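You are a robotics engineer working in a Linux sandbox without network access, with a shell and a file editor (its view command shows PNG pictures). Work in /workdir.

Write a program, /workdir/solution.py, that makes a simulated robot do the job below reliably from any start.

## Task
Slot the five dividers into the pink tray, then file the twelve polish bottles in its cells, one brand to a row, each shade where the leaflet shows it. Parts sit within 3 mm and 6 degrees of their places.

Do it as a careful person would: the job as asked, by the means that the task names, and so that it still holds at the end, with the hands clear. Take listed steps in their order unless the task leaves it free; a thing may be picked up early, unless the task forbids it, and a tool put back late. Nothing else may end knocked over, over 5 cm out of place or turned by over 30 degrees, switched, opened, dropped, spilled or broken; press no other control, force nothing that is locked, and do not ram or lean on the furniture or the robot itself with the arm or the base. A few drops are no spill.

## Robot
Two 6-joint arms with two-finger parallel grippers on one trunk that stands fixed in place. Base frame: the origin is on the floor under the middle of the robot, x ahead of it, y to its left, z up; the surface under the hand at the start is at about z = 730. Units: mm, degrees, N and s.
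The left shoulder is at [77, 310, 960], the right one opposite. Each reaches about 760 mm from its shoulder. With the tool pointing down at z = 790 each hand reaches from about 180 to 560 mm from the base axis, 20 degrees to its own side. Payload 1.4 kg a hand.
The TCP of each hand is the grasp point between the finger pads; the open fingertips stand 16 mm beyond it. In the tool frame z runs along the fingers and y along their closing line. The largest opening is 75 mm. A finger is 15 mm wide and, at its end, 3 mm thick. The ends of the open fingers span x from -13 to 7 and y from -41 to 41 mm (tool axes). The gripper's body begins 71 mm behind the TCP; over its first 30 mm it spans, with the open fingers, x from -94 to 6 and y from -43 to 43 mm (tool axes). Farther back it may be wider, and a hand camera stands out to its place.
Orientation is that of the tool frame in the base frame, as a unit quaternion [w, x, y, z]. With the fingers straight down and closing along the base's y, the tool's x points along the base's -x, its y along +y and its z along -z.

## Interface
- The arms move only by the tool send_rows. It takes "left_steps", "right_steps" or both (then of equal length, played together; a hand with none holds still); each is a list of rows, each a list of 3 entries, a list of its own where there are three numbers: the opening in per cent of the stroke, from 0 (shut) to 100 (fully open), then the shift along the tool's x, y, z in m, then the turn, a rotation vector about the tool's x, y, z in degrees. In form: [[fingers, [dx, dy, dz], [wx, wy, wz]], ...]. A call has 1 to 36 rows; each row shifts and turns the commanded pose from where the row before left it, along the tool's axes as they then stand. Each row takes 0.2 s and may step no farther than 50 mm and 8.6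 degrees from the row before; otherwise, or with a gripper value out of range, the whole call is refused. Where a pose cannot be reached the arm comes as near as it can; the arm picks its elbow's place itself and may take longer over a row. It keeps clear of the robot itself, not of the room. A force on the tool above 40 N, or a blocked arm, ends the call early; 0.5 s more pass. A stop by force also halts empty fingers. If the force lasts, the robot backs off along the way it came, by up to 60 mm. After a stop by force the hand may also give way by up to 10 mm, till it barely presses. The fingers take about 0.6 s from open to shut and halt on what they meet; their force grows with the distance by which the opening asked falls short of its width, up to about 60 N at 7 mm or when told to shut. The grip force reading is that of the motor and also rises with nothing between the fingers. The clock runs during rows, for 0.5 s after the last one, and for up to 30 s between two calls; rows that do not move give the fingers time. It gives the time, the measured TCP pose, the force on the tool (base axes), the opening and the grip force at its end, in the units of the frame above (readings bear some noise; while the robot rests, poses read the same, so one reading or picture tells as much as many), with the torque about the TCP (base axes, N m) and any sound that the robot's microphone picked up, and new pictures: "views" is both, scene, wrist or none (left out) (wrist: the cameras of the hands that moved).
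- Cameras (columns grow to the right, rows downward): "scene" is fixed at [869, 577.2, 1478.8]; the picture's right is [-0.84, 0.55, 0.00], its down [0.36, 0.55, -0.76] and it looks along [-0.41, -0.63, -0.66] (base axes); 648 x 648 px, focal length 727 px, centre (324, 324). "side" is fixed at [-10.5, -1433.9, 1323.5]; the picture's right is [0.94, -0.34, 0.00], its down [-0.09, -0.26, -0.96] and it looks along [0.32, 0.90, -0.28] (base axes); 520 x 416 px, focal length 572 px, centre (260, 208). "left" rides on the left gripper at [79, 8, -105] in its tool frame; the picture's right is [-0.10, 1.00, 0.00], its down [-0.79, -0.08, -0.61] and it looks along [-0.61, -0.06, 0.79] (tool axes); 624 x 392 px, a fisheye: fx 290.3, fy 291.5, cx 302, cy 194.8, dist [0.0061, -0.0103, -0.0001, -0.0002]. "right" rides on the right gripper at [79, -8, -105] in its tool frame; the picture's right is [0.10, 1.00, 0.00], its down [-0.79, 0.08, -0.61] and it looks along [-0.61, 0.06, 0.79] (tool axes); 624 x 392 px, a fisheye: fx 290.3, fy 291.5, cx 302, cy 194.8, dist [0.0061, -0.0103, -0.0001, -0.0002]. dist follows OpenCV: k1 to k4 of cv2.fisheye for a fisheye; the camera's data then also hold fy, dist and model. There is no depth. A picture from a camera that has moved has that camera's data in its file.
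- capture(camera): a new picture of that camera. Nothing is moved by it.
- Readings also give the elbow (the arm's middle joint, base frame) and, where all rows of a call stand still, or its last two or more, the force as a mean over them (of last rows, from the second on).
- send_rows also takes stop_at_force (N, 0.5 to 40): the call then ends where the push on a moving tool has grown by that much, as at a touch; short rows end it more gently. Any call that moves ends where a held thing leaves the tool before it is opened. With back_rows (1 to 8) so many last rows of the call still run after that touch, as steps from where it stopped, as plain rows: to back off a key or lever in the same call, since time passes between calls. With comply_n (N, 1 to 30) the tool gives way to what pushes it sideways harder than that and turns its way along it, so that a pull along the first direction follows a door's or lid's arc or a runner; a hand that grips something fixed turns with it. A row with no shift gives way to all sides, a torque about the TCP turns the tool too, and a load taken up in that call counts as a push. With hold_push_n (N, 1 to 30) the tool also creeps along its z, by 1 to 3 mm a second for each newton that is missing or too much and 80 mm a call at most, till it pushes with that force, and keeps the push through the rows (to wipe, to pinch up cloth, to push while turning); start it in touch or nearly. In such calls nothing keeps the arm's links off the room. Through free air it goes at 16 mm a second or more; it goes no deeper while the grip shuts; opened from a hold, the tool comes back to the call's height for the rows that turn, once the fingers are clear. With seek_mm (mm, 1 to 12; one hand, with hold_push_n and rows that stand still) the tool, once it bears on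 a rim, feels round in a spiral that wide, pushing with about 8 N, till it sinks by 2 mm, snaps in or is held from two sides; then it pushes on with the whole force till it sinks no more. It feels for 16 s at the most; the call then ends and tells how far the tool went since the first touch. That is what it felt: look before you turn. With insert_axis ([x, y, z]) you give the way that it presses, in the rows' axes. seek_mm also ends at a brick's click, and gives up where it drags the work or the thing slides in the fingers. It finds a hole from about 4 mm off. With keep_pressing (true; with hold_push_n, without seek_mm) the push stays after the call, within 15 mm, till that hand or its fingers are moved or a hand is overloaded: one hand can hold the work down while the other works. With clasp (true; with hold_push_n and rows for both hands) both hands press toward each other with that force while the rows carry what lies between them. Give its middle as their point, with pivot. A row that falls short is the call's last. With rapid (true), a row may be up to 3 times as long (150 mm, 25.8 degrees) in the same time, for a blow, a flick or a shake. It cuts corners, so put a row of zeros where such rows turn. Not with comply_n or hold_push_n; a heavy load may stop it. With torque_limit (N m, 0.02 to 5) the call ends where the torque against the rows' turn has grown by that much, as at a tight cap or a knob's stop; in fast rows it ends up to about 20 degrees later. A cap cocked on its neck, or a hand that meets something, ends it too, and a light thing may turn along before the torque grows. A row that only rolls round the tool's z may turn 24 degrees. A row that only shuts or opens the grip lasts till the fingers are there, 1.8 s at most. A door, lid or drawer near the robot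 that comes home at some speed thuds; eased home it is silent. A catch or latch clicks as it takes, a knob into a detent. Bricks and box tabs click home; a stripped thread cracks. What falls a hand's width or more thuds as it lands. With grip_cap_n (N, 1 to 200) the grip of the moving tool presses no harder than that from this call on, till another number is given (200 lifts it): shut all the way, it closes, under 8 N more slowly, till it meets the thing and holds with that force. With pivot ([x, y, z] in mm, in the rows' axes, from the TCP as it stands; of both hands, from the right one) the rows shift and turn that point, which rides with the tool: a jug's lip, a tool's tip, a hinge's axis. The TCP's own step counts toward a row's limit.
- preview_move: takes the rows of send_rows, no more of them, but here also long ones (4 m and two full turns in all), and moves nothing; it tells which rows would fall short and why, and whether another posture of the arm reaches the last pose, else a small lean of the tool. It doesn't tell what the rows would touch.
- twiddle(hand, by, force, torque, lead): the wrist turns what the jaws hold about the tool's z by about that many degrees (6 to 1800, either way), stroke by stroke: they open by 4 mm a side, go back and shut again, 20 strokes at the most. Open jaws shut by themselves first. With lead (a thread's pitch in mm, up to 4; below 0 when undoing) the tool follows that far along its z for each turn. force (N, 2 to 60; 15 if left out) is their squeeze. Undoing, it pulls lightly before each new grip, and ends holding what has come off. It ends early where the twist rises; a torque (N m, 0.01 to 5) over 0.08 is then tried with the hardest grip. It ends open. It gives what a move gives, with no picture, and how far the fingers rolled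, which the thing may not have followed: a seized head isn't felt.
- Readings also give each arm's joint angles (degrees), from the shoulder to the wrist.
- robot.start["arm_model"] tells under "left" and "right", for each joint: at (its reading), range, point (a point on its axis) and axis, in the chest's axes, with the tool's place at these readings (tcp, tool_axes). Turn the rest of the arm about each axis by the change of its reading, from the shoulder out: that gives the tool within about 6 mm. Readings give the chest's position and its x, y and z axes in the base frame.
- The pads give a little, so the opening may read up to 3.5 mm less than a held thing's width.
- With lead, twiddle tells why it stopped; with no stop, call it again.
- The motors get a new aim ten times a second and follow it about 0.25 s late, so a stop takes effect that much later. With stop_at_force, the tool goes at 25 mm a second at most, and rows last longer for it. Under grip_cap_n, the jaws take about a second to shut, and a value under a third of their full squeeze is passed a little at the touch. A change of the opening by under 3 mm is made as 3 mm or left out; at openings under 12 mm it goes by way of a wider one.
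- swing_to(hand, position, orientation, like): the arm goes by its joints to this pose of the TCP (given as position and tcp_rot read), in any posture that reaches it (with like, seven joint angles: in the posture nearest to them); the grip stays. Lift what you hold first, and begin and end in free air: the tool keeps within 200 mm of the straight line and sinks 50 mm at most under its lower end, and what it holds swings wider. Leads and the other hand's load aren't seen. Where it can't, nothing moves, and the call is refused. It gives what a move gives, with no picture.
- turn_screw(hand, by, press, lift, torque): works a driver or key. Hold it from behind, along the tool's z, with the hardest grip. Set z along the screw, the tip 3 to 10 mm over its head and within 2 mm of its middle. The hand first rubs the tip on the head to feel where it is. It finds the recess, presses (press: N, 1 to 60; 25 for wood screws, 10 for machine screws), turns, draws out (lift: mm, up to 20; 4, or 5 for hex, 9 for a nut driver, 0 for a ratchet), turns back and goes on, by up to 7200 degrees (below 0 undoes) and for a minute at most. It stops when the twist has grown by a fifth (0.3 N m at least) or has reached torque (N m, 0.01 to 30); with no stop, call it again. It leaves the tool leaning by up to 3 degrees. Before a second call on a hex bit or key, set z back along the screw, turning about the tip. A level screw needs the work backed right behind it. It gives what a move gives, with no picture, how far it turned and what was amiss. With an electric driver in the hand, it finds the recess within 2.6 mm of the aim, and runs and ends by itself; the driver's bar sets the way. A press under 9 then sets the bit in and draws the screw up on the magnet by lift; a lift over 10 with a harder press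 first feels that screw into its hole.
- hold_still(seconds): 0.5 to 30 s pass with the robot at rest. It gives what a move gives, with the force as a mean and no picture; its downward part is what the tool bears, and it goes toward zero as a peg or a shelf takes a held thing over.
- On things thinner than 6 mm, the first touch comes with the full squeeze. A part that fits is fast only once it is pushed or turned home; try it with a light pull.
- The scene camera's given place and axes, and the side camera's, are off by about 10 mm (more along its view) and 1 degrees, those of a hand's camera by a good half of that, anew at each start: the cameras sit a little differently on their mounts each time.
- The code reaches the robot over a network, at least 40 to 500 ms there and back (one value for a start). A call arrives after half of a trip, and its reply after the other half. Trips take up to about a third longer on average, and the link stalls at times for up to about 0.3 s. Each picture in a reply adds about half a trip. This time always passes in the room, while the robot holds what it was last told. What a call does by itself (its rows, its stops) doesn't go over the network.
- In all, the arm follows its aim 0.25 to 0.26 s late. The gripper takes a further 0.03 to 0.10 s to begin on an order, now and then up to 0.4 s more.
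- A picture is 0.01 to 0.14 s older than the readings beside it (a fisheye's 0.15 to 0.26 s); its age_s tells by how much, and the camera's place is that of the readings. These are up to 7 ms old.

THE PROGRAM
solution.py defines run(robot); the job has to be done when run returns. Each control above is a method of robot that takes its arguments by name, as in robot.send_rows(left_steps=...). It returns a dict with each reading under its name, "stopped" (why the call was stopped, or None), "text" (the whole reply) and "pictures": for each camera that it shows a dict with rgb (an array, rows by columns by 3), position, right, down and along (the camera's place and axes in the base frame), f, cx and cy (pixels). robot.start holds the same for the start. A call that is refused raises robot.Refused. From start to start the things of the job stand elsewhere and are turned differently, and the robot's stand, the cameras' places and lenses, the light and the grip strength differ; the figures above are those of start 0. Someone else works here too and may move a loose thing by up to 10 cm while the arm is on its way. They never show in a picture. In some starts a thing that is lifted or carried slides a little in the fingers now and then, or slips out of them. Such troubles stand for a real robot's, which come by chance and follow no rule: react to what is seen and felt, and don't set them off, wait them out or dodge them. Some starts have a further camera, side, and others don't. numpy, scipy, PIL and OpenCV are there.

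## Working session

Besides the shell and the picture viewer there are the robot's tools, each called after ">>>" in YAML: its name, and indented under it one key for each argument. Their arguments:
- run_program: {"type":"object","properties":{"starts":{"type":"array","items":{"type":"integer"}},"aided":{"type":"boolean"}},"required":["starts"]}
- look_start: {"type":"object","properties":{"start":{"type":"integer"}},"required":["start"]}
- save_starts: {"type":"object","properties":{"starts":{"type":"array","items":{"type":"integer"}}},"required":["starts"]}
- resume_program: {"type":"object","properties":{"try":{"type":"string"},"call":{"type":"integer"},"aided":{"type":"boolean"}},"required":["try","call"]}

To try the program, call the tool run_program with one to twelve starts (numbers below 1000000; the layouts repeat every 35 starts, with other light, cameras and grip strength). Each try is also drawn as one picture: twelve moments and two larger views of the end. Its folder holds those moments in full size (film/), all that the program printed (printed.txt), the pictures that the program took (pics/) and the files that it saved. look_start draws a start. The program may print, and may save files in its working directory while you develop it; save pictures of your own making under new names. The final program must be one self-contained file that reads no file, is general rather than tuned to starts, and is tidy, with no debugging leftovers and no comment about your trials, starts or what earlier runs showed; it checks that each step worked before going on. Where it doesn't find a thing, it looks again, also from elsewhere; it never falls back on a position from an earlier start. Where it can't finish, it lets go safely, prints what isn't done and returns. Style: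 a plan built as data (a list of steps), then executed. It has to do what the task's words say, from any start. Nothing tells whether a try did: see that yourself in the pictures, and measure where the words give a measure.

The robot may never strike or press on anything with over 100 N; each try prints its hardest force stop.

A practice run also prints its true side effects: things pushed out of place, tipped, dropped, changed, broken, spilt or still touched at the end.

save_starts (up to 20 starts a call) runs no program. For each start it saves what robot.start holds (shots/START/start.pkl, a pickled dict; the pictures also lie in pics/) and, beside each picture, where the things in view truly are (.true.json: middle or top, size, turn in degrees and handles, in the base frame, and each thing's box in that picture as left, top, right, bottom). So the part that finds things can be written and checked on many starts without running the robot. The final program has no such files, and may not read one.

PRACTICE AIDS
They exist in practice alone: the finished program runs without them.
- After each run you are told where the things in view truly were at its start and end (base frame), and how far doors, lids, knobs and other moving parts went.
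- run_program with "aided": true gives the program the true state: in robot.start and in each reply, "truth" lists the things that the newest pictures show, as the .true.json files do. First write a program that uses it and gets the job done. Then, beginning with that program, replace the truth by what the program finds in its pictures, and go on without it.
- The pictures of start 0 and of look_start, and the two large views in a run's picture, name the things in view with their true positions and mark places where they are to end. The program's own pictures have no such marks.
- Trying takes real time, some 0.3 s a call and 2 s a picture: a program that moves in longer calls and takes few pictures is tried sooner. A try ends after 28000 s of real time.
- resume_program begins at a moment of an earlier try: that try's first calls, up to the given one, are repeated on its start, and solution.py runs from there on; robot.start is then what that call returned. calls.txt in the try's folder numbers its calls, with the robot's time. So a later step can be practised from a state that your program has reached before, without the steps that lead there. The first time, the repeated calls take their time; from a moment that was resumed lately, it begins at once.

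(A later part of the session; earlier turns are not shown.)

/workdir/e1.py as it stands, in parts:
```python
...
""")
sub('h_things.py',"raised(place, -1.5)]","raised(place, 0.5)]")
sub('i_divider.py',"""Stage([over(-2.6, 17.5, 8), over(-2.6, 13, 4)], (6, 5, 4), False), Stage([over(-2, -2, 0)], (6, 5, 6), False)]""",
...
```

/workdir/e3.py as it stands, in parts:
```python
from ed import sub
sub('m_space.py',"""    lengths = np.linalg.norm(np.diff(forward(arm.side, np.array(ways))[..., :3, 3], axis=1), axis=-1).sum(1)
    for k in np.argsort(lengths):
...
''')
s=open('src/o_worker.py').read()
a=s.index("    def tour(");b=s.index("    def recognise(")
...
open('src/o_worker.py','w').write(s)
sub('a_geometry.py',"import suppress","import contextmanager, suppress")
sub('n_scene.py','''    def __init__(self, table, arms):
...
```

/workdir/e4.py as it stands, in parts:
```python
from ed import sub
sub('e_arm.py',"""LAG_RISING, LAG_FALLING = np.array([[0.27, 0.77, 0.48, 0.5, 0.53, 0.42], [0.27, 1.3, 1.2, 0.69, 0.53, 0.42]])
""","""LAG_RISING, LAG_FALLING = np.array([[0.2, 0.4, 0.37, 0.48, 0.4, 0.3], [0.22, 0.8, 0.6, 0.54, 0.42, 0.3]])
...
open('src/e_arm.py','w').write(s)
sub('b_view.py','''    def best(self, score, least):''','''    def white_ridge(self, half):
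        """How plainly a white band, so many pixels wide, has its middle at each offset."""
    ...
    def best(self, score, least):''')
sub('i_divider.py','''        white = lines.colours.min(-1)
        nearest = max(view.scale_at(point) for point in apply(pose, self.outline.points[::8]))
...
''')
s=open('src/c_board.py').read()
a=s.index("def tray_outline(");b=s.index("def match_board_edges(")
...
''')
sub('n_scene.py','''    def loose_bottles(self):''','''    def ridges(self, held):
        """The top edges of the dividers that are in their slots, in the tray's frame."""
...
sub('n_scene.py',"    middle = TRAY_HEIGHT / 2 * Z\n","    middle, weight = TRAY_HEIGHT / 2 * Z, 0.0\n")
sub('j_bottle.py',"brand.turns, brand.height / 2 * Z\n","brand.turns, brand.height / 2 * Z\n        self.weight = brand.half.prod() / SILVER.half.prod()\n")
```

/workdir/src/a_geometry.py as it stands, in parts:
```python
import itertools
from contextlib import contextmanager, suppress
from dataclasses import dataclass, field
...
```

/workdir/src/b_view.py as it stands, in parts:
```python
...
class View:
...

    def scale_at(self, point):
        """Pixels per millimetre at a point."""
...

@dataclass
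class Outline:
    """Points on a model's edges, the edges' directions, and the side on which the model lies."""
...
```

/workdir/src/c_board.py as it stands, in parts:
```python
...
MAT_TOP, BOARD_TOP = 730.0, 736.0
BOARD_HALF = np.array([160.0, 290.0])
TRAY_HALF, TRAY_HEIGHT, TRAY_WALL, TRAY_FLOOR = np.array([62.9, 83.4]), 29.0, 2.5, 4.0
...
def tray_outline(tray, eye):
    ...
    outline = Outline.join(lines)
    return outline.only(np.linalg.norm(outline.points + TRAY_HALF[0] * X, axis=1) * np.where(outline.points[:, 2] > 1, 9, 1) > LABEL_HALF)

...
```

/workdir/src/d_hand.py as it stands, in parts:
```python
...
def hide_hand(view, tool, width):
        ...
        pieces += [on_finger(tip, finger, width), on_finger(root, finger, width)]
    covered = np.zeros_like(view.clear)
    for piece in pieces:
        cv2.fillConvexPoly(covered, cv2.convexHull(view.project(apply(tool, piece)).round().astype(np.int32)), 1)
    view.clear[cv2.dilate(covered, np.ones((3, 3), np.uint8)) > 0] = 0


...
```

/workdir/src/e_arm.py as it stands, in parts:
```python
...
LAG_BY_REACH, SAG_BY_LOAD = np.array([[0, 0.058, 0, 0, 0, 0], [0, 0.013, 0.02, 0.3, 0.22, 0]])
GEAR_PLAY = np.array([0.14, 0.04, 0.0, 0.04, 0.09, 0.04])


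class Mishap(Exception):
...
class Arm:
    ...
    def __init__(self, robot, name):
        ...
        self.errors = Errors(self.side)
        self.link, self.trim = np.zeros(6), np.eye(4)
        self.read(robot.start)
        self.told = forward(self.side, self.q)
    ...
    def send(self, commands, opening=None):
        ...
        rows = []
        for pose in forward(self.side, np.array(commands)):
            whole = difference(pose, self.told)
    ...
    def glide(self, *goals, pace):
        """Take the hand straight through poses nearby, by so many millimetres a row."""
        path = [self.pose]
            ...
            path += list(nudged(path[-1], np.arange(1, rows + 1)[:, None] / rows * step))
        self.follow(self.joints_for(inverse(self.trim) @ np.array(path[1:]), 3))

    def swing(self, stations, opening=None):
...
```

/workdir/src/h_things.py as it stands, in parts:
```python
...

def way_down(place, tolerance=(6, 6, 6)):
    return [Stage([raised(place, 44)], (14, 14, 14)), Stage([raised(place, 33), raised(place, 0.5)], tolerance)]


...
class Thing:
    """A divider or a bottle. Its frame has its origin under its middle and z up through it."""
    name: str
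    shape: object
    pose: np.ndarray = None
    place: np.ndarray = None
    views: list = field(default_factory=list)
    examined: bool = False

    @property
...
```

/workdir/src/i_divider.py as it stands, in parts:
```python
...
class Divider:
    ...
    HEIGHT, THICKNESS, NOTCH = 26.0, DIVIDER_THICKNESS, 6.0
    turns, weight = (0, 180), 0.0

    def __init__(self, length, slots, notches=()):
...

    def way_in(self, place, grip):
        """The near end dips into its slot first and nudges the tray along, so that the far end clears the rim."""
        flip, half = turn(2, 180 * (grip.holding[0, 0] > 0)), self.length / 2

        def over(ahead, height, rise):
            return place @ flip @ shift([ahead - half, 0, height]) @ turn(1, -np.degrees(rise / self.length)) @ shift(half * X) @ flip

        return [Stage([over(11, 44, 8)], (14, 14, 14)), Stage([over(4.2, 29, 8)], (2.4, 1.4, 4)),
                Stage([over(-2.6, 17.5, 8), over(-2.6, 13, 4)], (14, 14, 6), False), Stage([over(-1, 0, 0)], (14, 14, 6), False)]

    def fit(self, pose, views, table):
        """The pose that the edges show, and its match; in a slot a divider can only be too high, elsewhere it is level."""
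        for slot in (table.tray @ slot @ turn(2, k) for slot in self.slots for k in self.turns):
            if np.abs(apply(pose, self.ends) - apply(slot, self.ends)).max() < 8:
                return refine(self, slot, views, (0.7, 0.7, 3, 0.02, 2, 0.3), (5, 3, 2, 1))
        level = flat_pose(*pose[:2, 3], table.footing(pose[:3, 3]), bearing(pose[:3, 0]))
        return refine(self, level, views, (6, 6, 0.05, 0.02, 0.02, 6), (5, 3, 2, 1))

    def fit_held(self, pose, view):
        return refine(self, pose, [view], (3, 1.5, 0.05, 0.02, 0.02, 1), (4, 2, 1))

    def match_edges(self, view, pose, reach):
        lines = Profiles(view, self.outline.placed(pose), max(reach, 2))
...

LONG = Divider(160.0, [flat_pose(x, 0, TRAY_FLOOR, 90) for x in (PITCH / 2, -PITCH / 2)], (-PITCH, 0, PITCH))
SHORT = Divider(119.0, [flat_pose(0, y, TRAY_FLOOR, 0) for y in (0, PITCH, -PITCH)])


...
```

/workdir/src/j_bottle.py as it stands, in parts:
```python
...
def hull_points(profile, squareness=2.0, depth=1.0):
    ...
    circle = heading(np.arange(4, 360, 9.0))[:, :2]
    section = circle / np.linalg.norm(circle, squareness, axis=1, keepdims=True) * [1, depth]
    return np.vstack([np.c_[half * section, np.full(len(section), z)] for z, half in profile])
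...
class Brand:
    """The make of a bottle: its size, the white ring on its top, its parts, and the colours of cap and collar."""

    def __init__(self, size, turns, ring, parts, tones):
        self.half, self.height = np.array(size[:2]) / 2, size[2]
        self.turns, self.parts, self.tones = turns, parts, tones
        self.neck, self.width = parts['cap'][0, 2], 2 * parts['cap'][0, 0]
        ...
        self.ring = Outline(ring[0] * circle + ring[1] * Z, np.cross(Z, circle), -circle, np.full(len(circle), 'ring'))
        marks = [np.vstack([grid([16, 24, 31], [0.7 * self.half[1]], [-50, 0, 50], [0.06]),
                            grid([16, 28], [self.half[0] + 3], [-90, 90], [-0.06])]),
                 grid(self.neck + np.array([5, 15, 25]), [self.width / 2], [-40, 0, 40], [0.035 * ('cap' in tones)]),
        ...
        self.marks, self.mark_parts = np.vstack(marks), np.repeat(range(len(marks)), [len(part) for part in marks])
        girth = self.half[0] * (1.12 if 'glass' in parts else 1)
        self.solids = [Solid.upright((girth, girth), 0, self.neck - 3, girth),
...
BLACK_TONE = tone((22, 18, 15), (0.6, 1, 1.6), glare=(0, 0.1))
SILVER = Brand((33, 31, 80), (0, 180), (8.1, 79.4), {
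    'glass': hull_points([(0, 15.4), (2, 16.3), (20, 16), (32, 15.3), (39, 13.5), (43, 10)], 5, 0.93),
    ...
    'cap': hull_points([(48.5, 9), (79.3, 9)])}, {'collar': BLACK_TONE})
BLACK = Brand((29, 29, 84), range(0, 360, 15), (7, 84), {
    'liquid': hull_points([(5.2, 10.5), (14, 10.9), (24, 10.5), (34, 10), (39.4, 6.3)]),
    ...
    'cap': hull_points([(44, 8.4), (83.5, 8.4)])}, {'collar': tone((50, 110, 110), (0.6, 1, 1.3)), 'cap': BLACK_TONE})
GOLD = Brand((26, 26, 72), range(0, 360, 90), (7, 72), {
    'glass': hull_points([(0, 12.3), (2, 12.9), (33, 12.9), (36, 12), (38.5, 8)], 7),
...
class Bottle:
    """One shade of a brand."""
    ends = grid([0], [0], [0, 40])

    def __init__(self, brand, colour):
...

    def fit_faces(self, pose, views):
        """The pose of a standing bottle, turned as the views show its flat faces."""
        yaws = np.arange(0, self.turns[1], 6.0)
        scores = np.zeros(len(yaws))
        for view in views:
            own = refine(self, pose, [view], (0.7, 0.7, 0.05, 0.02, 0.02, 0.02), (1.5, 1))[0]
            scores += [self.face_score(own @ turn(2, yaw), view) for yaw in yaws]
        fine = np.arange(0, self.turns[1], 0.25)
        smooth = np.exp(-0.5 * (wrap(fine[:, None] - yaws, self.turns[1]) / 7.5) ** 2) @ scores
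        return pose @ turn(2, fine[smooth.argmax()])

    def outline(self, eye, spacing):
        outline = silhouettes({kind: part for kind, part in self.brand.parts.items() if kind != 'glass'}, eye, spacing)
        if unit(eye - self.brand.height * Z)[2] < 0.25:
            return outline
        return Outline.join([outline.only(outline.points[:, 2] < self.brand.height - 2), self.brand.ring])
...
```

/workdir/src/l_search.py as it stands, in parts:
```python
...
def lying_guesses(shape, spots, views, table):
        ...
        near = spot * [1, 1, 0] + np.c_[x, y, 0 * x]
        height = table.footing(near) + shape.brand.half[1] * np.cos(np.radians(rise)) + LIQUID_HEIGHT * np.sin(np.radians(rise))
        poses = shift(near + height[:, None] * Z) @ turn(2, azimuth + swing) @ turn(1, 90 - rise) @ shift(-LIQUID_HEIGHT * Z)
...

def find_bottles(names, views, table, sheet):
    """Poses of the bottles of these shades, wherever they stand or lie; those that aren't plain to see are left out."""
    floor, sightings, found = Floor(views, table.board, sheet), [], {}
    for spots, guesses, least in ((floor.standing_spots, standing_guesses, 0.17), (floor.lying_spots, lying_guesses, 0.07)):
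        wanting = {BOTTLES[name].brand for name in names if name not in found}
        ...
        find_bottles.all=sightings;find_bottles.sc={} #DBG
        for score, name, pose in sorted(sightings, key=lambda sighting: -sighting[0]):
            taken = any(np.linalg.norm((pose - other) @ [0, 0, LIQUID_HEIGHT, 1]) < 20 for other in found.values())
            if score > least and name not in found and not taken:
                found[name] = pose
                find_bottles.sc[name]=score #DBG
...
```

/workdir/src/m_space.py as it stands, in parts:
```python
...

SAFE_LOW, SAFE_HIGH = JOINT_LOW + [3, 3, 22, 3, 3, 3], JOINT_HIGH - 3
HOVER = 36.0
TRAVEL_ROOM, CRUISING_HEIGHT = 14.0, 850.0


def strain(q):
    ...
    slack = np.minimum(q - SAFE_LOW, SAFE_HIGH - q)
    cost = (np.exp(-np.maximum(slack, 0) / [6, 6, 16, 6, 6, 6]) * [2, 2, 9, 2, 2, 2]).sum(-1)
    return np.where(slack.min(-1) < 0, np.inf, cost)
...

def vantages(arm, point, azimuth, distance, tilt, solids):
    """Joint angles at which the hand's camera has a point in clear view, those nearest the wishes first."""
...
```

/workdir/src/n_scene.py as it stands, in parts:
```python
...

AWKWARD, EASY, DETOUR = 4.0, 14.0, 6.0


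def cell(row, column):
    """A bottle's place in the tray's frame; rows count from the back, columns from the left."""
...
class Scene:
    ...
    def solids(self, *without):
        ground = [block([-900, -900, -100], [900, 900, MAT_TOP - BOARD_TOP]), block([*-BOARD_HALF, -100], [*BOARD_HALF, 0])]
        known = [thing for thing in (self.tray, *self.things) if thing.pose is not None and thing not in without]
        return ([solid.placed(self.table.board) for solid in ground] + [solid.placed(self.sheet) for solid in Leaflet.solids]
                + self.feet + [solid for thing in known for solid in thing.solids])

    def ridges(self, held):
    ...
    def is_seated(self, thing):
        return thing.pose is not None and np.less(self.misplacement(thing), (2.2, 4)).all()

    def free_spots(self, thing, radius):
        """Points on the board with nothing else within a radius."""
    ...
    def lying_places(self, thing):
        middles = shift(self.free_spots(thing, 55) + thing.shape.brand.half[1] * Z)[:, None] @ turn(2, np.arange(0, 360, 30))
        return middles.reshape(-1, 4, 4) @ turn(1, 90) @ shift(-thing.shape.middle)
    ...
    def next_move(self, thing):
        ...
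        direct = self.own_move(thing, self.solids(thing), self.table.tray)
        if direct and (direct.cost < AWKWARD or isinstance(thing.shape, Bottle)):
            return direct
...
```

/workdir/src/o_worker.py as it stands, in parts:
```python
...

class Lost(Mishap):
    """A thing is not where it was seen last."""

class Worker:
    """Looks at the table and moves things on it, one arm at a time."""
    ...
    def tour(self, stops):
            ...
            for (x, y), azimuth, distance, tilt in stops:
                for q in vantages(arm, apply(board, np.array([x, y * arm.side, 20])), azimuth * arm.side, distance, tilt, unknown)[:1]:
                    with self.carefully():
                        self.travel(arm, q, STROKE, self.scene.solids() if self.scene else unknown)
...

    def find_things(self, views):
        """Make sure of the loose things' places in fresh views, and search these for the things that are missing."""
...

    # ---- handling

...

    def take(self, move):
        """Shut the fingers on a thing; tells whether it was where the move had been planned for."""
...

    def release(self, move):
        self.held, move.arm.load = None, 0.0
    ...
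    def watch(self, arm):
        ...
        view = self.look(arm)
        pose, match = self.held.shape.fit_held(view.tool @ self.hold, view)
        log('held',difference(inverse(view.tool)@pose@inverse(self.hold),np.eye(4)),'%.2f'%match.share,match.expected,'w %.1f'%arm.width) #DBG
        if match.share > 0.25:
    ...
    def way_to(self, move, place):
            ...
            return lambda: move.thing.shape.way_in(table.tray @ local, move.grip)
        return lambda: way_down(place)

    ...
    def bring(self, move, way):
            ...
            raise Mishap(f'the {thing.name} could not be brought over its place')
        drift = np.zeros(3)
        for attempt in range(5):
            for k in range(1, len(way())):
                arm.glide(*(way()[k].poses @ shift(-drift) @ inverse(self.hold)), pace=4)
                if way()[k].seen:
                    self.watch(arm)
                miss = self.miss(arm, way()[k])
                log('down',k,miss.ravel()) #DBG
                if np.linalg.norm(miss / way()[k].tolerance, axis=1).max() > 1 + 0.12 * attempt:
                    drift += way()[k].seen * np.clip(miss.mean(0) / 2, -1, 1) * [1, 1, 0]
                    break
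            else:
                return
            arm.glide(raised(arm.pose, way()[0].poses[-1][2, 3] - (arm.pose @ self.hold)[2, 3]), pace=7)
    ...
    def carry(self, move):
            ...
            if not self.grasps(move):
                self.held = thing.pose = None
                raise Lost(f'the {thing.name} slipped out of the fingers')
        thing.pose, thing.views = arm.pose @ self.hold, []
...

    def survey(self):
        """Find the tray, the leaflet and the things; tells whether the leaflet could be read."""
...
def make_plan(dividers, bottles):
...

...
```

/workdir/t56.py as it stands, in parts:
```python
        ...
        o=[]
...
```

```bash
cd /workdir && cp -r src src_bak5 && cat > e5.py <<'E'
from ed import sub
sub('a_geometry.py','import itertools\n','import copy\nimport itertools\n')
sub('b_view.py','''    def scale_at(self, point):''','''    def blank(self, bodies):
        """Mark the parts of the picture that convex bodies cover."""
        covered = np.zeros_like(self.clear)
        for points in bodies:
            cv2.fillConvexPoly(covered, cv2.convexHull(self.project(points).round().astype(np.int32)), 1)
        self.clear = self.clear * (cv2.dilate(covered, np.ones((3, 3), np.uint8)) == 0)

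    def scale_at(self, point):''')
sub('d_hand.py','''    covered = np.zeros_like(view.clear)
    for piece in pieces:
        cv2.fillConvexPoly(covered, cv2.convexHull(view.project(apply(tool, piece)).round().astype(np.int32)), 1)
    view.clear[cv2.dilate(covered, np.ones((3, 3), np.uint8)) > 0] = 0
''','''    view.blank(apply(tool, piece) for piece in pieces)
''')
sub('c_board.py','''BOARD_HALF = np.array([160.0, 290.0])''','''BOARD_HALF, MAT_HALF_WIDTH = np.array([160.0, 290.0]), 360.0''')
sub('c_board.py','''    return outline.only(np.linalg.norm(outline.points + TRAY_HALF[0] * X, axis=1) * np.where(outline.points[:, 2] > 1, 9, 1) > LABEL_HALF)''',
'''    x, y, z = outline.points.T
    return outline.only((x > 0) | (np.abs(y) > LABEL_HALF) | (z > 1))''')
# things
sub('h_things.py','''def way_down(place, tolerance=(6, 6, 6)):
    return [Stage([raised(place, 44)], (14, 14, 14)), Stage([raised(place, 33), raised(place, 0.5)], tolerance)]
''','''def way_down(place, tolerance):
    return [Stage([raised(place, 54)], (7, 7, 12)), Stage([raised(place, 38), raised(place, 0.5)], tolerance)]
''')
sub('h_things.py','''    views: list = field(default_factory=list)
''','''    views: list = field(default_factory=list)
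    missed: list = field(default_factory=list)
''')
sub('h_things.py','''    """A divider or a bottle. Its frame has its origin under its middle and z up through it."""''',
'''    """A divider or a bottle. Its frame has its origin under its middle and z up through it.

    It keeps the views that show it best, and the poses at which it was looked for in vain."""''')
sub('i_divider.py','''    turns, weight = (0, 180), 0.0
''','''    turns, weight, tolerance = (0, 180), 0.0, (2.8, 4)
''')
sub('i_divider.py','''        return [Stage([over(11, 44, 8)], (14, 14, 14)), Stage([over(4.2, 29, 8)], (2.4, 1.4, 4)),
''','''        return [Stage([over(11, 58, 8)], (14, 14, 14)), Stage([over(4.2, 29, 8)], (2.4, 1.4, 4)),
''')
sub('i_divider.py','''    def fit(self, pose, views, table):''','''    def way_down(self, place):
        """The way back into the feet that it stood in."""
        return [Stage([raised(place, 44)], (14, 14, 14)), Stage([raised(place, 15)], (6, 1.2, 4)), Stage([place], (14, 14, 4), False)]

    def fit(self, pose, views, table):''')
# bottles
sub('j_bottle.py','''np.linalg.norm(circle, squareness, axis=1, keepdims=True) * [1, depth]''','''np.linalg.norm(circle, squareness, axis=1, keepdims=True) * [depth, 1]''')
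sub('j_bottle.py','''    """The make of a bottle: its size, the white ring on its top, its parts, and the colours of cap and collar."""

    def __init__(self, size, turns, ring, parts, tones):
        self.half, self.height = np.array(size[:2]) / 2, size[2]
''','''    """The make of a bottle: its size, its droop when it lies, the white ring on its top, its parts and their colours."""

    def __init__(self, size, turns, droop, ring, parts, tones):
        self.half, self.height, self.droop = np.array(size[:2]) / 2, size[2], droop
''')
sub('j_bottle.py','[0.7 * self.half[1]]','[0.7 * self.half[0]]')
sub('j_bottle.py','[self.half[0] + 3]','[self.half[1] + 3]')
sub('j_bottle.py',"girth = self.half[0] *","girth = self.half[1] *")
sub('j_bottle.py',"Brand((33, 31, 80), (0, 180), (8.1","Brand((31, 33, 80), (0, 180), 1, (8.1")
sub('j_bottle.py',"range(0, 360, 15), (7, 84)","range(0, 360, 15), 4, (7, 84)")
sub('j_bottle.py',"range(0, 360, 90), (7, 72)","range(0, 360, 90), 0, (7, 72)")
sub('l_search.py',"shape.brand.half[1] * np.cos","shape.brand.half[0] * np.cos")
sub('n_scene.py',"thing.shape.brand.half[1] * Z","thing.shape.brand.half[0] * Z")
sub('n_scene.py',"TRAY_FLOOR, 90)\n","TRAY_FLOOR, 0)\n")
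sub('j_bottle.py','''    ends = grid([0], [0], [0, 40])
''','''    ends, tolerance = grid([0], [0], [0, 25]), (2.2, 4)
''')
s=open('src/j_bottle.py').read()
a=s.index('    def way_in(self, place, grip):');b=s.index('    def fit_held(')
s=s[:a]+'''    def way_in(self, place, grip):
        return way_down(place, (1.3, 1.3, 4))

    def way_down(self, place):
        return way_down(place, (8, 8, 4))

    def fit(self, pose, views, table, reaches=(5, 3, 2, 1.5)):
        """The pose that the edges show, and its match; a bottle stands or lies flat unless leaning fits far better."""
        ground = table.footing(apply(pose, LIQUID_HEIGHT * Z))
        if is_upright(pose):
            rest = flat_pose(*pose[:2, 3], ground, bearing(pose[:3, 0]))
            about, flat, leaning = raised(rest, LIQUID_HEIGHT), (6, 6, 0.05, 0.02, 0.02, 0.02), (6, 6, 3, 6, 6, 0.02)
        else:
            about = flat_pose(*pose[:2, 3], ground + self.brand.half[0], bearing(pose[:3, 2]))
            rest, flat, leaning = about @ turn(1, 90 + self.brand.droop), (6, 6, 0.05, 0.02, 0.02, 8), (6, 6, 1, 0.02, 10, 8)
        resting = refine(self, rest, views, flat, reaches, about)
        if resting[1].share > 0.55:
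            return resting
        tilted = refine(self, pose, views, leaning, reaches, about)
        return tilted if tilted[1].share > resting[1].share + 0.08 else resting

'''+s[b:]
a=s.index('    def fit_faces(');b=s.index('    def outline(')
s=s[:a]+'''    def fit_faces(self, pose, views):
        """The pose of a standing bottle, turned as the views show its flat faces, and the weight of these views."""
        yaws, middle = np.arange(0, self.turns[1], 6.0), apply(pose, LIQUID_HEIGHT * Z)
        scores, total = np.zeros(len(yaws)), 0.0
        for view in views:
            own, match = refine(self, pose, [view], (0.7, 0.7, 0.05, 0.02, 0.02, 0.02), (1.5, 1))
            shown = view.shows(view.project(apply(own, self.brand.parts['glass']))).mean()
            weight = (match.share > 0.35) * (shown * min(view.scale_at(middle), 2) * unit(view.eye - middle)[2]) ** 2
            scores += weight * np.array([self.face_score(own @ turn(2, yaw), view) for yaw in yaws])
            total += weight
        fine = np.arange(0, self.turns[1], 0.25)
        smooth = np.exp(-0.5 * (wrap(fine[:, None] - yaws, self.turns[1]) / 7.5) ** 2) @ scores
        return pose @ turn(2, fine[smooth.argmax()]), total

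'''+s[b:]
open('src/j_bottle.py','w').write(s)
# search
sub('l_search.py','''def find_bottles(names, views, table, sheet):
    """Poses of the bottles of these shades, wherever they stand or lie; those that aren't plain to see are left out."""
    floor, sightings, found = Floor(views, table.board, sheet), [], {}
''','''def find_bottles(names, views, table, sheet, missed):
    """Poses of the bottles of these shades, wherever they stand or lie; those that aren't plain to see are left out.

    Places at which a close look has missed a shade come last for it."""
    floor, sightings, found = Floor(views, table.board, sheet), [], {}

    def is_near(pose, others):
        return any(np.linalg.norm((pose - other) @ [0, 0, LIQUID_HEIGHT, 1]) < 20 for other in others)

    def rank(sighting):
        score, name, pose = sighting
        return is_near(pose, missed[name]), -score

''')
sub('l_search.py','''        for score, name, pose in sorted(sightings, key=lambda sighting: -sighting[0]):
            taken = any(np.linalg.norm((pose - other) @ [0, 0, LIQUID_HEIGHT, 1]) < 20 for other in found.values())
            if score > least and name not in found and not taken:
''','''        for score, name, pose in sorted(sightings, key=rank):
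            if score > least and name not in found and not is_near(pose, found.values()):
''')
# space
sub('m_space.py','JOINT_LOW + [3, 3, 22, 3, 3, 3]','JOINT_LOW + [3, 3, 26, 3, 3, 3]')
sub('m_space.py','[2, 2, 9, 2, 2, 2]','[2, 2, 7, 2, 2, 2]')
s=open('src/m_space.py').read()
a=s.index('def vantages(');b=s.index('@dataclass\nclass Move')
s=s[:a]+'''def vantage(arm, point, azimuth, distance, tilt, solids, screens=()):
    """Joint angles near the wishes at which the hand's camera sees a point past the screens, or None."""
    swing, lean, farther, roll = grid(np.arange(-90, 91, 15), np.arange(-20, 61, 10), [0, 40, 80, 140], np.arange(-60, 61, 30)).T
    poses = hand_pose(0 * X, azimuth + swing, lean) @ nudged(np.eye(4), roll[:, None] * np.r_[0, 0, 0, SIGHT])
    eyes = point - (distance + farther)[:, None] * (poses[:, :3, :3] @ SIGHT)
    q = arm.joints_for(shift(eyes - poses[:, :3, :3] @ arm.mount[:3, 3]) @ poses)
    cost = strain(q) + np.abs(swing) / 20 + np.abs(lean - tilt) / 12 + farther / 30 + np.abs(roll) / 40
    share = np.linspace(0.15, 0.9, 12)[:, None]
    beams = np.concatenate([point + share * (eyes[:, None] - point), np.broadcast_to(22 * (1 - share), (len(q), 12, 1))], -1)
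    cost += np.clip(-clearance(beams, screens), 0, 15) / 3
    order = np.argsort(cost)[:np.isfinite(cost).sum()]
    for first in range(0, len(order), 100):
        batch = q[order[first:first + 100]]
        free = batch[room(arm, batch, STROKE, solids) > TRAVEL_ROOM]
        if len(free):
            return free[0]
    return None


'''+s[b:]
s=s.replace('''TRAVEL_ROOM, CRUISING_HEIGHT = 14.0, 850.0
''','''TRAVEL_ROOM, CRUISING_HEIGHT = 14.0, 850.0
SIGHT = unit([-0.38, 0, 1])
''')
open('src/m_space.py','w').write(s)
# scene
sub('n_scene.py','''        ground = [block([-900, -900, -100], [900, 900, MAT_TOP - BOARD_TOP]), block([*-BOARD_HALF, -100], [*BOARD_HALF, 0])]
        known = [thing for thing in (self.tray, *self.things) if thing.pose is not None and thing not in without]
        return ([solid.placed(self.table.board) for solid in ground] + [solid.placed(self.sheet) for solid in Leaflet.solids]
                + self.feet + [solid for thing in known for solid in thing.solids])
''','''        return ([solid.placed(self.table.board) for solid in GROUND_SOLIDS] + [solid.placed(self.sheet) for solid in Leaflet.solids]
                + self.feet + self.screens(*without))

    def screens(self, *without):
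        known = [thing for thing in (self.tray, *self.things) if thing.pose is not None and thing not in without]
        return [solid for thing in known for solid in thing.solids]

    def sight(self, thing, pose, view):
        """A copy of a view, blank where other bottles hide a thing; for a thing in the tray it goes along with the tray."""
        view, middle = copy.copy(view), apply(pose, thing.shape.middle)
        if self.table.in_tray(middle):
            view.pose, view.tray = self.table.tray @ inverse(view.tray) @ view.pose, self.table.tray
        nearer = [other for other in self.bottles if other is not thing and other.pose is not None
                  and 0 < (other.middle - view.eye) @ unit(middle - view.eye) < np.linalg.norm(middle - view.eye)]
        view.blank(apply(other.pose, part) for other in nearer for kind, part in other.shape.brand.parts.items() if kind != 'glass')
        return view
''')
sub('n_scene.py','''AWKWARD, EASY, DETOUR = 4.0, 14.0, 6.0
''','''AWKWARD, EASY, DETOUR = 4.0, 14.0, 6.0
GROUND_SOLIDS = [block([-900, -900, -100], [900, 900, MAT_TOP - BOARD_TOP]), block([*-BOARD_HALF, -100], [*BOARD_HALF, 0])]
CLUTTER = [block([-900, MAT_HALF_WIDTH + 14, -100], [900, 900, 22]).placed(turn(2, k)) for k in (0, 180)]
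''')
sub('n_scene.py','for solid in GROUND_SOLIDS] + [solid.placed(self.sheet) for solid in Leaflet.solids]\n                + self.feet','for solid in GROUND_SOLIDS + CLUTTER]\n                + [solid.placed(self.sheet) for solid in Leaflet.solids] + self.feet')
sub('n_scene.py','''np.less(self.misplacement(thing), (2.2, 4)).all()
''','''np.less(self.misplacement(thing), thing.shape.tolerance).all()

    def is_standing(self, thing):
        return thing.pose is not None and is_upright(thing.pose)
''')
sub('n_scene.py','''        if direct and (direct.cost < AWKWARD or isinstance(thing.shape, Bottle)):''','''        if direct and (direct.cost < AWKWARD or isinstance(thing.shape, Bottle) and is_upright(thing.pose)):''')
E
python3 e5.py && python3 build.py && export OMP_NUM_THREADS=1 OPENBLAS_NUM_THREADS=1 && cat > t89.py <<'E'
"""lying fits in saved close views"""
import sys
from vw import *
np.set_printoptions(precision=1,suppress=True,linewidth=200)
for run,name in(('024_start5','grey'),('024_start8','green'),('024_start8','white'),('024_start4','yellow'),('024_start17','white')):
    R=load(run);tb=Table(None);b=BOTTLES[name];print(run,name)
    for r in R:
        p=r['things'].get(name)
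        if p is None or is_upright(p) or r['by'][2] not in('visit','take') or r['held']: continue
        v=view(r)
        if v.scale_at(apply(p,b.middle))<1.2 or not v.shows(v.project(apply(p,20*Z))): continue
        tb.board,tb.tray=r['board'],r['t1']
        v.blank(apply(q,part) for n,q in r['things'].items() if n in BOTTLES and n!=name and q is not None and 0<(q[:3,3]+40*Z-v.eye)@unit(p[:3,3]-v.eye)<np.linalg.norm(p[:3,3]-v.eye) for k,part in BOTTLES[n].brand.parts.items() if k!='glass')
        q,m=b.fit(p,[v],tb);print('  ',r['n'],r['by'][2],apply(q,24*Z),'%.1f %.1f'%(bearing(q[:3,2]),np.degrees(np.arccos(q[2,2]))),'%.2f'%m.share,m.expected,'el %.0f'%np.degrees(np.arcsin(unit(v.eye-p[:3,3])[2])))
E
python3 t89.py
```

```text
024_start5 grey
   147 visit [666.7  57.2 745.1] -48.7 91.0 0.48 94 el 11
   149 visit [669.8  60.5 743.7] -41.7 93.3 0.50 40 el 20
   151 visit [660.6  59.3 745.1] -44.2 91.0 0.48 82 el 19
   154 take [661.   57.2 745.1] -45.4 91.0 0.22 77 el 35
   186 visit [646.6  62.4 745.1] -46.5 91.0 0.35 103 el 23
   188 visit [648.2  67.1 745.1] -46.7 91.0 0.26 43 el 19
   190 visit [647.6  64.5 745.1] -50.5 91.0 0.36 111 el 20
   193 take [645.3  60.6 745.1] -42.7 91.0 0.23 85 el 45
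   220 visit [647.7  63.4 745.1] -54.5 91.0 0.37 84 el 21
   222 visit [648.9  66.7 745.1] -49.7 91.0 0.33 42 el 19
   224 visit [646.2  65.  745.1] -50.7 91.0 0.30 111 el 20
   227 take [644.4  64.3 745.1] -54.9 91.0 0.18 83 el 43
   254 visit [648.3  64.2 745.1] -53.5 91.0 0.42 83 el 21
   256 visit [653.3  68.6 745.1] -44.0 91.0 0.38 38 el 18
   258 visit [638.7  64.6 745.1] -57.1 91.0 0.23 12 el 21
   285 visit [644.5  67.6 745.1] -39.8 91.0 0.23 84 el 13
   287 visit [651.2  61.2 743.1] -48.4 95.1 0.30 87 el 36
   289 visit [647.4  63.5 745.1] -49.2 91.0 0.33 105 el 21
   291 take [644.8  61.8 745.1] -42.9 91.0 0.18 81 el 43
   318 visit [647.5  63.9 745.1] -52.2 91.0 0.41 82 el 21
   320 visit [650.8  67.1 745.1] -45.1 91.0 0.41 39 el 19
   322 visit [643.8  62.4 745.1] -50.4 91.0 0.28 111 el 20
   325 take [645.3  61.  745.1] -52.7 91.0 0.15 84 el 45
   327 take [641.1  71.  751.1] -46.8 95.9 0.26 79 el 45
024_start8 green
   270 take [ 497.4 -349.6  742.8] -82.7 94.0 0.79 111 el 47
   431 visit [ 495.7 -347.8  744.3] -81.7 95.9 0.63 99 el 60
   433 visit [ 496.8 -348.5  742.8] -82.9 94.0 0.60 111 el 50
   435 visit [ 496.1 -348.8  742.8] -82.0 94.0 0.71 112 el 43
   437 take [ 495.4 -349.4  742.8] -82.2 94.0 0.84 114 el 72
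   443 visit [ 494.7 -345.7  742.8] -85.9 94.0 0.09 104 el 60
   445 visit [ 495.3 -349.1  742.8] -82.5 94.0 0.12 111 el 50
   447 visit [ 496.  -349.8  742.8] -88.2 94.0 0.12 111 el 43
   475 visit [ 516.5 -344.4  742.8] -87.4 94.0 0.54 104 el 60
   477 visit [ 517.  -344.5  742.8] -87.4 94.0 0.61 112 el 49
   479 visit [ 516.5 -344.5  742.8] -87.8 94.0 0.67 111 el 42
   481 take [ 515.6 -345.4  742.8] -87.4 94.0 0.75 114 el 72
024_start8 white
   264 visit [ 341.  -339.5  742.8] -83.9 94.0 0.62 100 el 59
   266 visit [ 342.7 -340.5  742.8] -83.9 94.0 0.57 112 el 50
   268 visit [ 341.7 -339.5  742.8] -84.4 94.0 0.64 111 el 43
   270 take [ 340.  -339.9  742.8] -83.7 94.0 0.72 113 el 69
024_start4 yellow
   346 visit [ 605.8 -331.9  743.7] 30.0 93.8 0.66 77 el 42
   352 take [ 605.7 -331.8  743. ] 33.0 90.0 0.66 51 el 53
   385 visit [ 604.4 -333.5  743. ] 32.7 90.0 0.42 89 el 30
   387 visit [ 605.9 -331.7  744.1] 30.1 93.5 0.48 77 el 46
   389 visit [ 605.3 -330.7  743. ] 28.8 90.0 0.48 76 el 49
   391 take [ 604.2 -332.8  743. ] 31.8 90.0 0.54 68 el 44
   403 visit [ 386.  -193.1  751.8] -58.9 94.7 0.59 78 el 58
   405 visit [ 385.9 -193.7  749. ] -59.0 90.0 0.74 90 el 49
   407 visit [ 385.2 -192.6  749. ] -59.6 90.0 0.66 86 el 43
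   409 take [ 386.  -192.6  749. ] -59.6 90.0 0.68 94 el 75
024_start17 white
   446 visit [ 371.2 -392.2  742.8] -96.8 94.0 0.55 100 el 58
   448 visit [ 371.7 -391.9  742.8] -97.2 94.0 0.63 112 el 50
   450 visit [ 370.3 -392.   742.8] -97.8 94.0 0.74 111 el 42
   452 take [ 370.6 -392.5  742.8] -97.1 94.0 0.75 113 el 69
```

```bash
cd /workdir && export OMP_NUM_THREADS=1 OPENBLAS_NUM_THREADS=1 && cat > t90.py <<'E'
from vw import *
R=load('024_start5');tb=Table(None);b=BOTTLES['grey'];ims=[]
for r in R:
    if r['n'] in(186,193,224,227,287,291):
        p=r['things']['grey'];v=view(r);tb.board,tb.tray=r['board'],r['t1'];q,m=b.fit(p,[v],tb)
        o=silhouettes(b.brand.parts,apply(inverse(q),v.eye),2);pts,px,_,_=b.match_edges(v,q,4)
        c=v.project(apply(q,b.middle)).astype(int);h=95;x0,y0=np.clip(c[0]-h,0,624-2*h),np.clip(c[1]-h,0,392-2*h)
        ims.append(draw(v,[(apply(q,o.points),(255,255,0)),(px,(255,0,0))],2,(x0,y0,x0+2*h,y0+2*h)))
save(ims,3)
E
python3 t90.py
```

```text
(no output)
```

View /workdir/v/a.png

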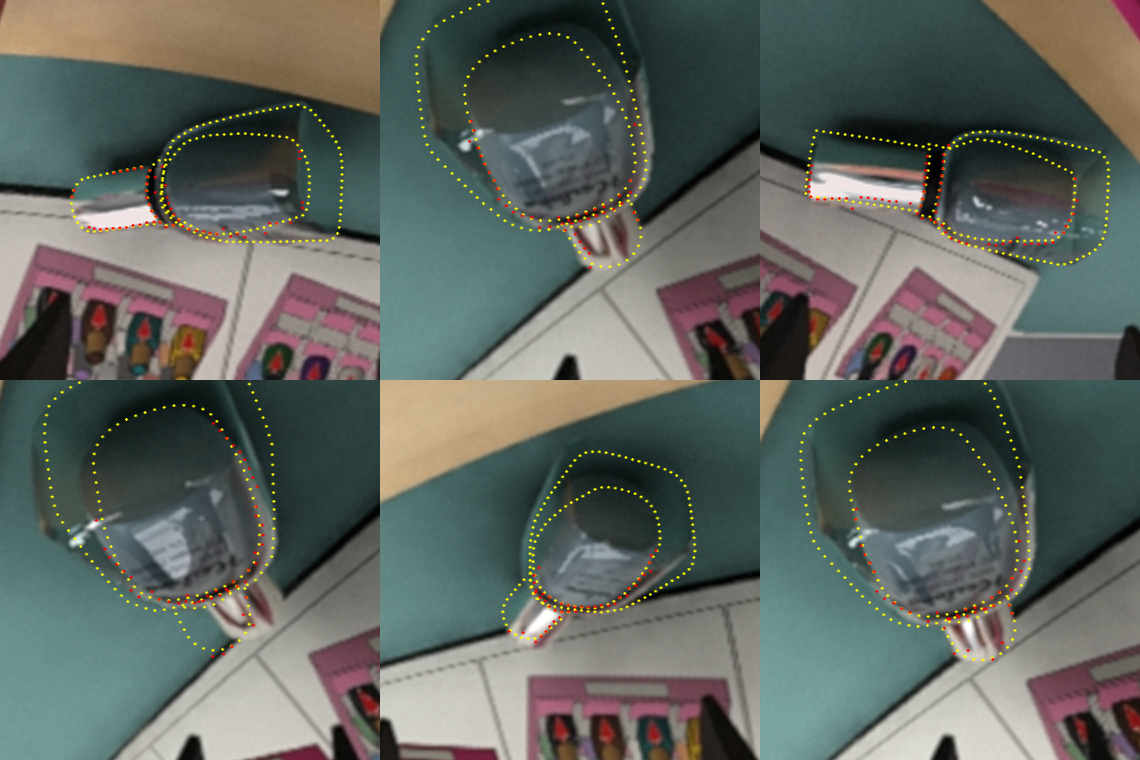

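```bash
cd /workdir && cat > e6.py <<'E'
from ed import sub
sub('j_bottle.py','''            rest, flat, leaning = about @ turn(1, 90 + self.brand.droop), (6, 6, 0.05, 0.02, 0.02, 8), (6, 6, 1, 0.02, 10, 8)
''','''            rest, swing = about @ turn(1, 90 + self.brand.droop), 8 if len(views) > 1 else 0.3
            flat, leaning = (6, 6, 0.05, 0.02, 0.02, swing), (6, 6, swing / 8, 0.02, swing, swing)
''')
sub('e_arm.py','''        self.link, self.trim = np.zeros(6), np.eye(4)
''','''        self.link, self.bias, self.trim = np.zeros(6), np.zeros(6), np.eye(4)
''')
sub('e_arm.py','''        for pose in forward(self.side, np.array(commands)):''','''        for pose in forward(self.side, commands - self.bias):''')
sub('e_arm.py','''        self.follow(self.joints_for(inverse(self.trim) @ np.array(path[1:]), 3))
''','''        joints, start = self.joints_for(inverse(self.trim) @ np.array(path[1:]), 3), self.link
        self.follow(joints)
        self.bias += 0.12 * np.clip(self.link - joints[-1], -0.3, 0.3) * (np.abs(joints[-1] - start) > 0.15) * UNLOADED
''')
sub('e_arm.py','''GEAR_PLAY = np.array([0.14, 0.04, 0.0, 0.04, 0.09, 0.04])
''','''GEAR_PLAY = np.array([0.14, 0.04, 0.0, 0.04, 0.09, 0.04])
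UNLOADED = np.array([1, 0, 0, 0, 1, 1])
''')
sub('e_arm.py','''        """Take the hand straight through poses nearby, by so many millimetres a row."""''',
'''        """Take the hand straight through poses nearby, by so many millimetres a row, and learn the joints' bias from it."""''')
s=open('src/o_worker.py').read()
def swap(start,end,new):
    global s
    a=s.index(start);b=s.index(end,a);s=s[:a]+new+s[b:]
s=s.replace('''                for q in vantages(arm, apply(board, np.array([x, y * arm.side, 20])), azimuth * arm.side, distance, tilt, unknown)[:1]:
                    with''','''                q = vantage(arm, apply(board, np.array([x, y * arm.side, 20])), azimuth * arm.side, distance, tilt, unknown)
                if q is not None:
                    with''')
swap('    def find_things(','    # ---- handling','''    def recognise(self, thing, views, pose=None):
        """Fit a thing's pose to views; tells whether they show it there, or too little of that place to deny it."""
        pose = thing.pose if pose is None else pose
        fitted, match = thing.shape.fit(pose, [self.scene.sight(thing, pose, view) for view in views], self.table)
        log('recognise',thing.name,difference(fitted,pose),'%.2f'%match.share,match.expected) #DBG
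        if match.share > 0.25:
            thing.pose = fitted
        return match.share > 0.25 or match.expected < 25

    def confirm(self, thing, views):
        if not self.recognise(thing, views):
            thing.missed.append(thing.pose)
            thing.pose = None
            raise Mishap(f'the {thing.name} is not where it was')

    def find_things(self, views):
        """Search fresh views for the things that are missing, and for the loose ones that they don't show where they were."""
        scene, table = self.scene, self.table
        scene.follow_tray()
        for thing in scene.things:
            if thing.pose is None and thing.missed and table.in_tray(thing.missed[-1][:3, 3]):
                self.recognise(thing, closest(views, thing.missed[-1][:3, 3]), thing.missed[-1])
        sought = [thing for thing in scene.things if thing.pose is None
                  or not (table.in_tray(thing.middle) or self.recognise(thing, closest(views, thing.middle)))]
        dividers = [thing for thing in sought if thing in scene.dividers]
        known = [solid for thing in scene.dividers if thing not in sought for solid in thing.solids]
        poses = find_bottles([thing.name for thing in sought if thing not in dividers], views, table, scene.sheet,
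                             {thing.name: thing.missed for thing in scene.bottles})
        poses.update(zip([thing.name for thing in dividers], find_dividers(views, table, [thing.shape for thing in dividers], known)))
        for thing in sought:
            if poses.get(thing.name) is not None:
                thing.pose, thing.views, thing.examined = poses[thing.name], [], False
            log('found',thing.name,None if poses.get(thing.name) is None else (thing.middle,thing.pose[:3,2])) #DBG
        self.remember(views)

    def search(self, thing):
        """Look all over the table for a thing, and again from elsewhere; tells whether it was found."""
        views = []
        for stops in (TOUR, OTHER_TOUR):
            views += self.tour(stops)
            self.find_things(views)
            if thing.pose is not None:
                return True
        return False

    def circle(self, point, swings, distance, tilt, screens=()):
        """Views of a point, by the nearer arm and then by the other, from directions swung aside from the arms' own."""
        solids = self.scene.solids()
        for arm in sorted(self.arms, key=lambda arm: np.linalg.norm(point - shoulder(arm.side)) - 60 * (arm is self.busy)):
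            for swing in swings:
                q = vantage(arm, point, bearing(point - shoulder(arm.side)) + swing, distance, tilt, solids, screens)
                if q is not None:
                    self.travel(arm, q, STROKE, solids)
                    yield self.look(arm)

    def examine(self, thing):
        """Look at a thing from several sides, to tell just how it lies or how its flat faces are turned."""
        views, point = [], apply(thing.pose, LIQUID_HEIGHT * Z)
        for view in self.circle(point, (-50, 0, 50), 170, 15, self.scene.screens(thing)):
            views.append(view)
            if len(views) >= 3:
                self.confirm(thing, views)
                if not self.scene.has_faces(thing):
                    break
                sights = [self.scene.sight(thing, thing.pose, view) for view in thing.views]
                thing.pose, weight = thing.shape.fit_faces(thing.pose, sights)
                log('faces',thing.name,'%.1f'%bearing(thing.pose[:3,0]),'weight %.1f'%weight,len(views)) #DBG
                if weight > 4.5:
                    break
        thing.examined = True

''')
swap('    def take(self, move):','    def release(','''    def hover(self, move):
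        pose = raised(move.thing.pose @ move.grip.taking, HOVER)
        self.travel(move.arm, move.arm.joints_for(pose), move.grip.opening, self.scene.solids())
        return self.look(move.arm)

    def take(self, move):
        """Shut the fingers on a thing; tells whether it was where the move had been planned for."""
        thing, arm, grip, planned = move.thing, move.arm, move.grip, move.thing.pose
        view = self.hover(move)
        if thing is not self.scene.tray and not self.recognise(thing, [view]):
            self.examine(thing)
            self.hover(move)
        goal = thing.pose @ grip.taking
        thing.examined &= np.linalg.norm(thing.middle - apply(planned, thing.shape.middle)) < 5
        if np.linalg.norm(difference(thing.pose, planned)) > 5 or np.isinf(strain(arm.joints_for(goal))):
            return False
        for _ in range(3):
            arm.glide(raised(goal, HOVER / 2), goal, pace=6)
            miss = difference(inverse(goal) @ arm.pose, np.eye(4))
            log('take',thing.name,'miss',miss,'q',arm.q) #DBG
            if np.all(np.abs(miss[:3]) < (3.5, 3, 3)):
                break
            arm.glide(raised(goal, HOVER), pace=7)
        else:
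            thing.examined = False
            raise Mishap(f'the fingers did not get round the {thing.name}')
        self.hold = inverse(grip.holding @ nudged(np.eye(4), miss * [1, 0, 1, 0, 1, 0]))
        arm.set_fingers(0)
        log('width %.1f/%.1f'%(arm.width,grip.width)) #DBG
        if not self.grasps(move):
            self.release(move)
            thing.examined = False
            raise Mishap(f'the fingers missed the {thing.name}')
        self.held, arm.load = thing, thing.shape.weight
        return True

''')
s=s.replace('''        pose, match = self.held.shape.fit_held(view.tool @ self.hold, view)
''','''        pose = view.tool @ self.hold
        pose, match = self.held.shape.fit_held(pose, self.scene.sight(self.held, pose, view))
''')
s=s.replace('return lambda: way_down(place)','return lambda: move.thing.shape.way_down(place)')
swap('        drift = np.zeros(3)','            else:\n                return','''        drift = np.zeros(3)
        for attempt in range(7):
            for k in range(1, len(way())):
                arm.glide(*(way()[k].poses @ shift(-drift) @ inverse(self.hold)), pace=4)
                felt = self.miss(arm, way()[k]).mean(0)
                if way()[k].seen:
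                    self.watch(arm)
                miss = self.miss(arm, way()[k])
                log('down',k,miss.ravel(),'felt',felt) #DBG
                if np.linalg.norm(miss / way()[k].tolerance, axis=1).max() > 1 + 0.06 * attempt:
                    drift += way()[k].seen * np.clip(felt / 3, -0.7, 0.7) * [1, 1, 0]
                    break
''')
swap('                self.held = thing.pose = None\n','    def survey(','''                thing.missed.append(thing.pose)
                self.held, thing.pose, arm.load = None, None, 0.0
                raise Mishap(f'the {thing.name} slipped out of the fingers')
        thing.pose, thing.views = arm.pose @ self.hold, []
        self.release(move)
        thing.examined = self.table.in_tray(thing.middle)
        if not self.recognise(thing, [self.look(arm)]):
            self.examine(thing)

    # ---- the steps of the job; each tells whether it was seen to have worked

    def pursue(self, thing, is_done):
        """Move a thing, and what is in its way, till it is seen to be as it should."""
        for _ in range(14):
            if is_done(thing) or thing.pose is None and not self.search(thing):
                break
            with self.carefully():
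                move = self.prepare(thing)
                if move is None:
                    break
                if move.thing is not thing and self.scene.is_unclear(move.thing):
                    self.examine(move.thing)
                elif not is_done(thing):
                    log('MOVE',move.thing.name,move.arm.name,'%.1f'%move.cost,'grip',move.grip.holding[:3,3],move.grip.holding[:3,2],'to',move.target[:3,3],move.target[:3,2]) #DBG
                    (self.draw_tray if move.thing is self.scene.tray else self.carry)(move)
        log('DONE' if is_done(thing) else 'FAILED',is_done.__name__,thing.name,thing.pose is not None and np.array(self.scene.misplacement(thing))) #DBG
        return is_done(thing)

    def prepare(self, thing):
        if self.scene.is_unclear(thing):
            self.examine(thing)
        return self.scene.next_move(thing)

    def stand_up(self, things):
        return all([self.pursue(thing, self.scene.is_standing) for thing in things])

    def put_in_place(self, things):
        return all([self.pursue(thing, self.scene.is_seated) for thing in things])

    def check(self, things):
        """Look at the tray from several sides, and put right what isn't in its place."""
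        for _ in range(3):
            views = []
            with self.carefully():
                views += self.circle(self.table.tray[:3, 3] + 60 * Z, (-25, 25), 190, 0)
            for thing in things:
                if thing.pose is not None and self.table.in_tray(thing.middle):
                    with self.carefully():
                        self.confirm(thing, [view for view in views if view.has_tray])
            amiss = [thing for thing in things if not self.scene.is_seated(thing)]
            log('CHECK',[t.name for t in amiss],[v.has_tray for v in views],np.array([self.scene.misplacement(t)[0] for t in things if t.pose is not None]).T) #DBG
            if not amiss or not self.put_in_place(amiss):
                return not amiss
        return True

''')
swap('class Lost(','class Worker','')
s=s.replace('''            Step(Worker.check, dividers, vital=True),
''','''            Step(Worker.check, dividers, vital=True),
            Step(Worker.stand_up, bottles),
''')
open('src/o_worker.py','w').write(s)
sub('n_scene.py','''    def free_spots(''','''    def has_faces(self, thing):
        """Whether a thing is a standing bottle that isn't round."""
        return thing in self.bottles and self.is_standing(thing) and len(thing.shape.turns) <= 4

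    def is_unclear(self, thing):
        """Whether a thing has to be looked at from several sides before it is taken."""
        return not thing.examined and (self.has_faces(thing) or not self.is_standing(thing))

    def free_spots(''')
E
python3 e6.py && python3 build.py && export OMP_NUM_THREADS=1 OPENBLAS_NUM_THREADS=1 && sed -i "s/t.pose=sc.table.tray@t.place$/t.pose=sc.table.tray@t.place if done==sc.is_seated else t.pose/; s/    for t in sc.things:/    for t,done in [(t,sc.is_seated) for t in sc.dividers]+[(t,sc.is_standing) for t in sc.bottles if not sc.is_standing(t)]+[(t,sc.is_seated) for t in sc.bottles]:\n        if done(t): continue/; s/if sc.is_seated(t): break/if done(t): break/; s/raised(m.target,44)/raised(m.target,54)/" t56.py && (python3 t56.py 1 5 6 8 12 17 > o1.txt 2>&1 & python3 t56.py 4 21 13 29 10 19 > o2.txt 2>&1; wait); cat o1.txt o2.txt
```

```text
1 25 28s div:[orange]l1e100,pull-42/20,[tray]l2e84,l4e56 div:r4e64 div:l4e65 grey:r25,l2 red:[brown]r1,r15,l2 blue:l5!R2
5 22 18s div:r4e62 grey:l17,r2 pink:[red]r1,r14,r3
6 26 28s div:pull-42/20,[tray]l3e86,l8e52 div:l5e52 div:pull-42/0,[tray]l2e78,l6e50 div:l5e62 div:r7e50 black:[purple]l3,l25,r7 yellow:[red]r2,[brown]r3,r27,r9
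8 21 25s white:r14,r2 green:r14,r2
12 26 37s div:[orange]r1e101,pull-42/-10,[tray]r2e89,r4e52 div:r5e59 div:pull-25/0,[tray]r2e74,l5e60 div:r4e67 pink:r18,l2 red:r15,l2 brown:r22,l4
17 19 17s div:r10e105 white:r15,r2
4 21 22s div:r4e96 green:r14,r2 yellow:r15,l3
21 22 17s div:pull-42/0,[tray]l2e91,l4e57 pink:[yellow]r2,[brown]r3,r27,l2
13 24 28s div:pull-42/-10,[tray]r2e91,r4e55 div:pull-42/0,[tray]r2e74,r4e65 div:l4e69 div:r5e56 brown:r18,l3 black:[grey]l2,l19,l3
29 21 13s grey:l18,r2 yellow:r19,l3
10 23 27s div:[orange]l1e102,pull-42/-10,[tray]r2e86,r4e58 div:r4e54 div:l4e68 div:pull0/0,[tray]r2e68,r4e60 red:[yellow]r1,r19,r3
19 24 30s div:l4e57 div:l4e75 div:[grey]l1e103,l3e72 green:r16,l2 yellow:[red]r2,[brown]r2,r14,l3
```

```bash
cd /workdir && sed -i 's/LIMIT=\[7,800\]/LIMIT=[8,1000]/' x_dbg.py && python3 build.py && python3 -m pyflakes solution.py 2>/dev/null | head
```

```text
(no output)
```

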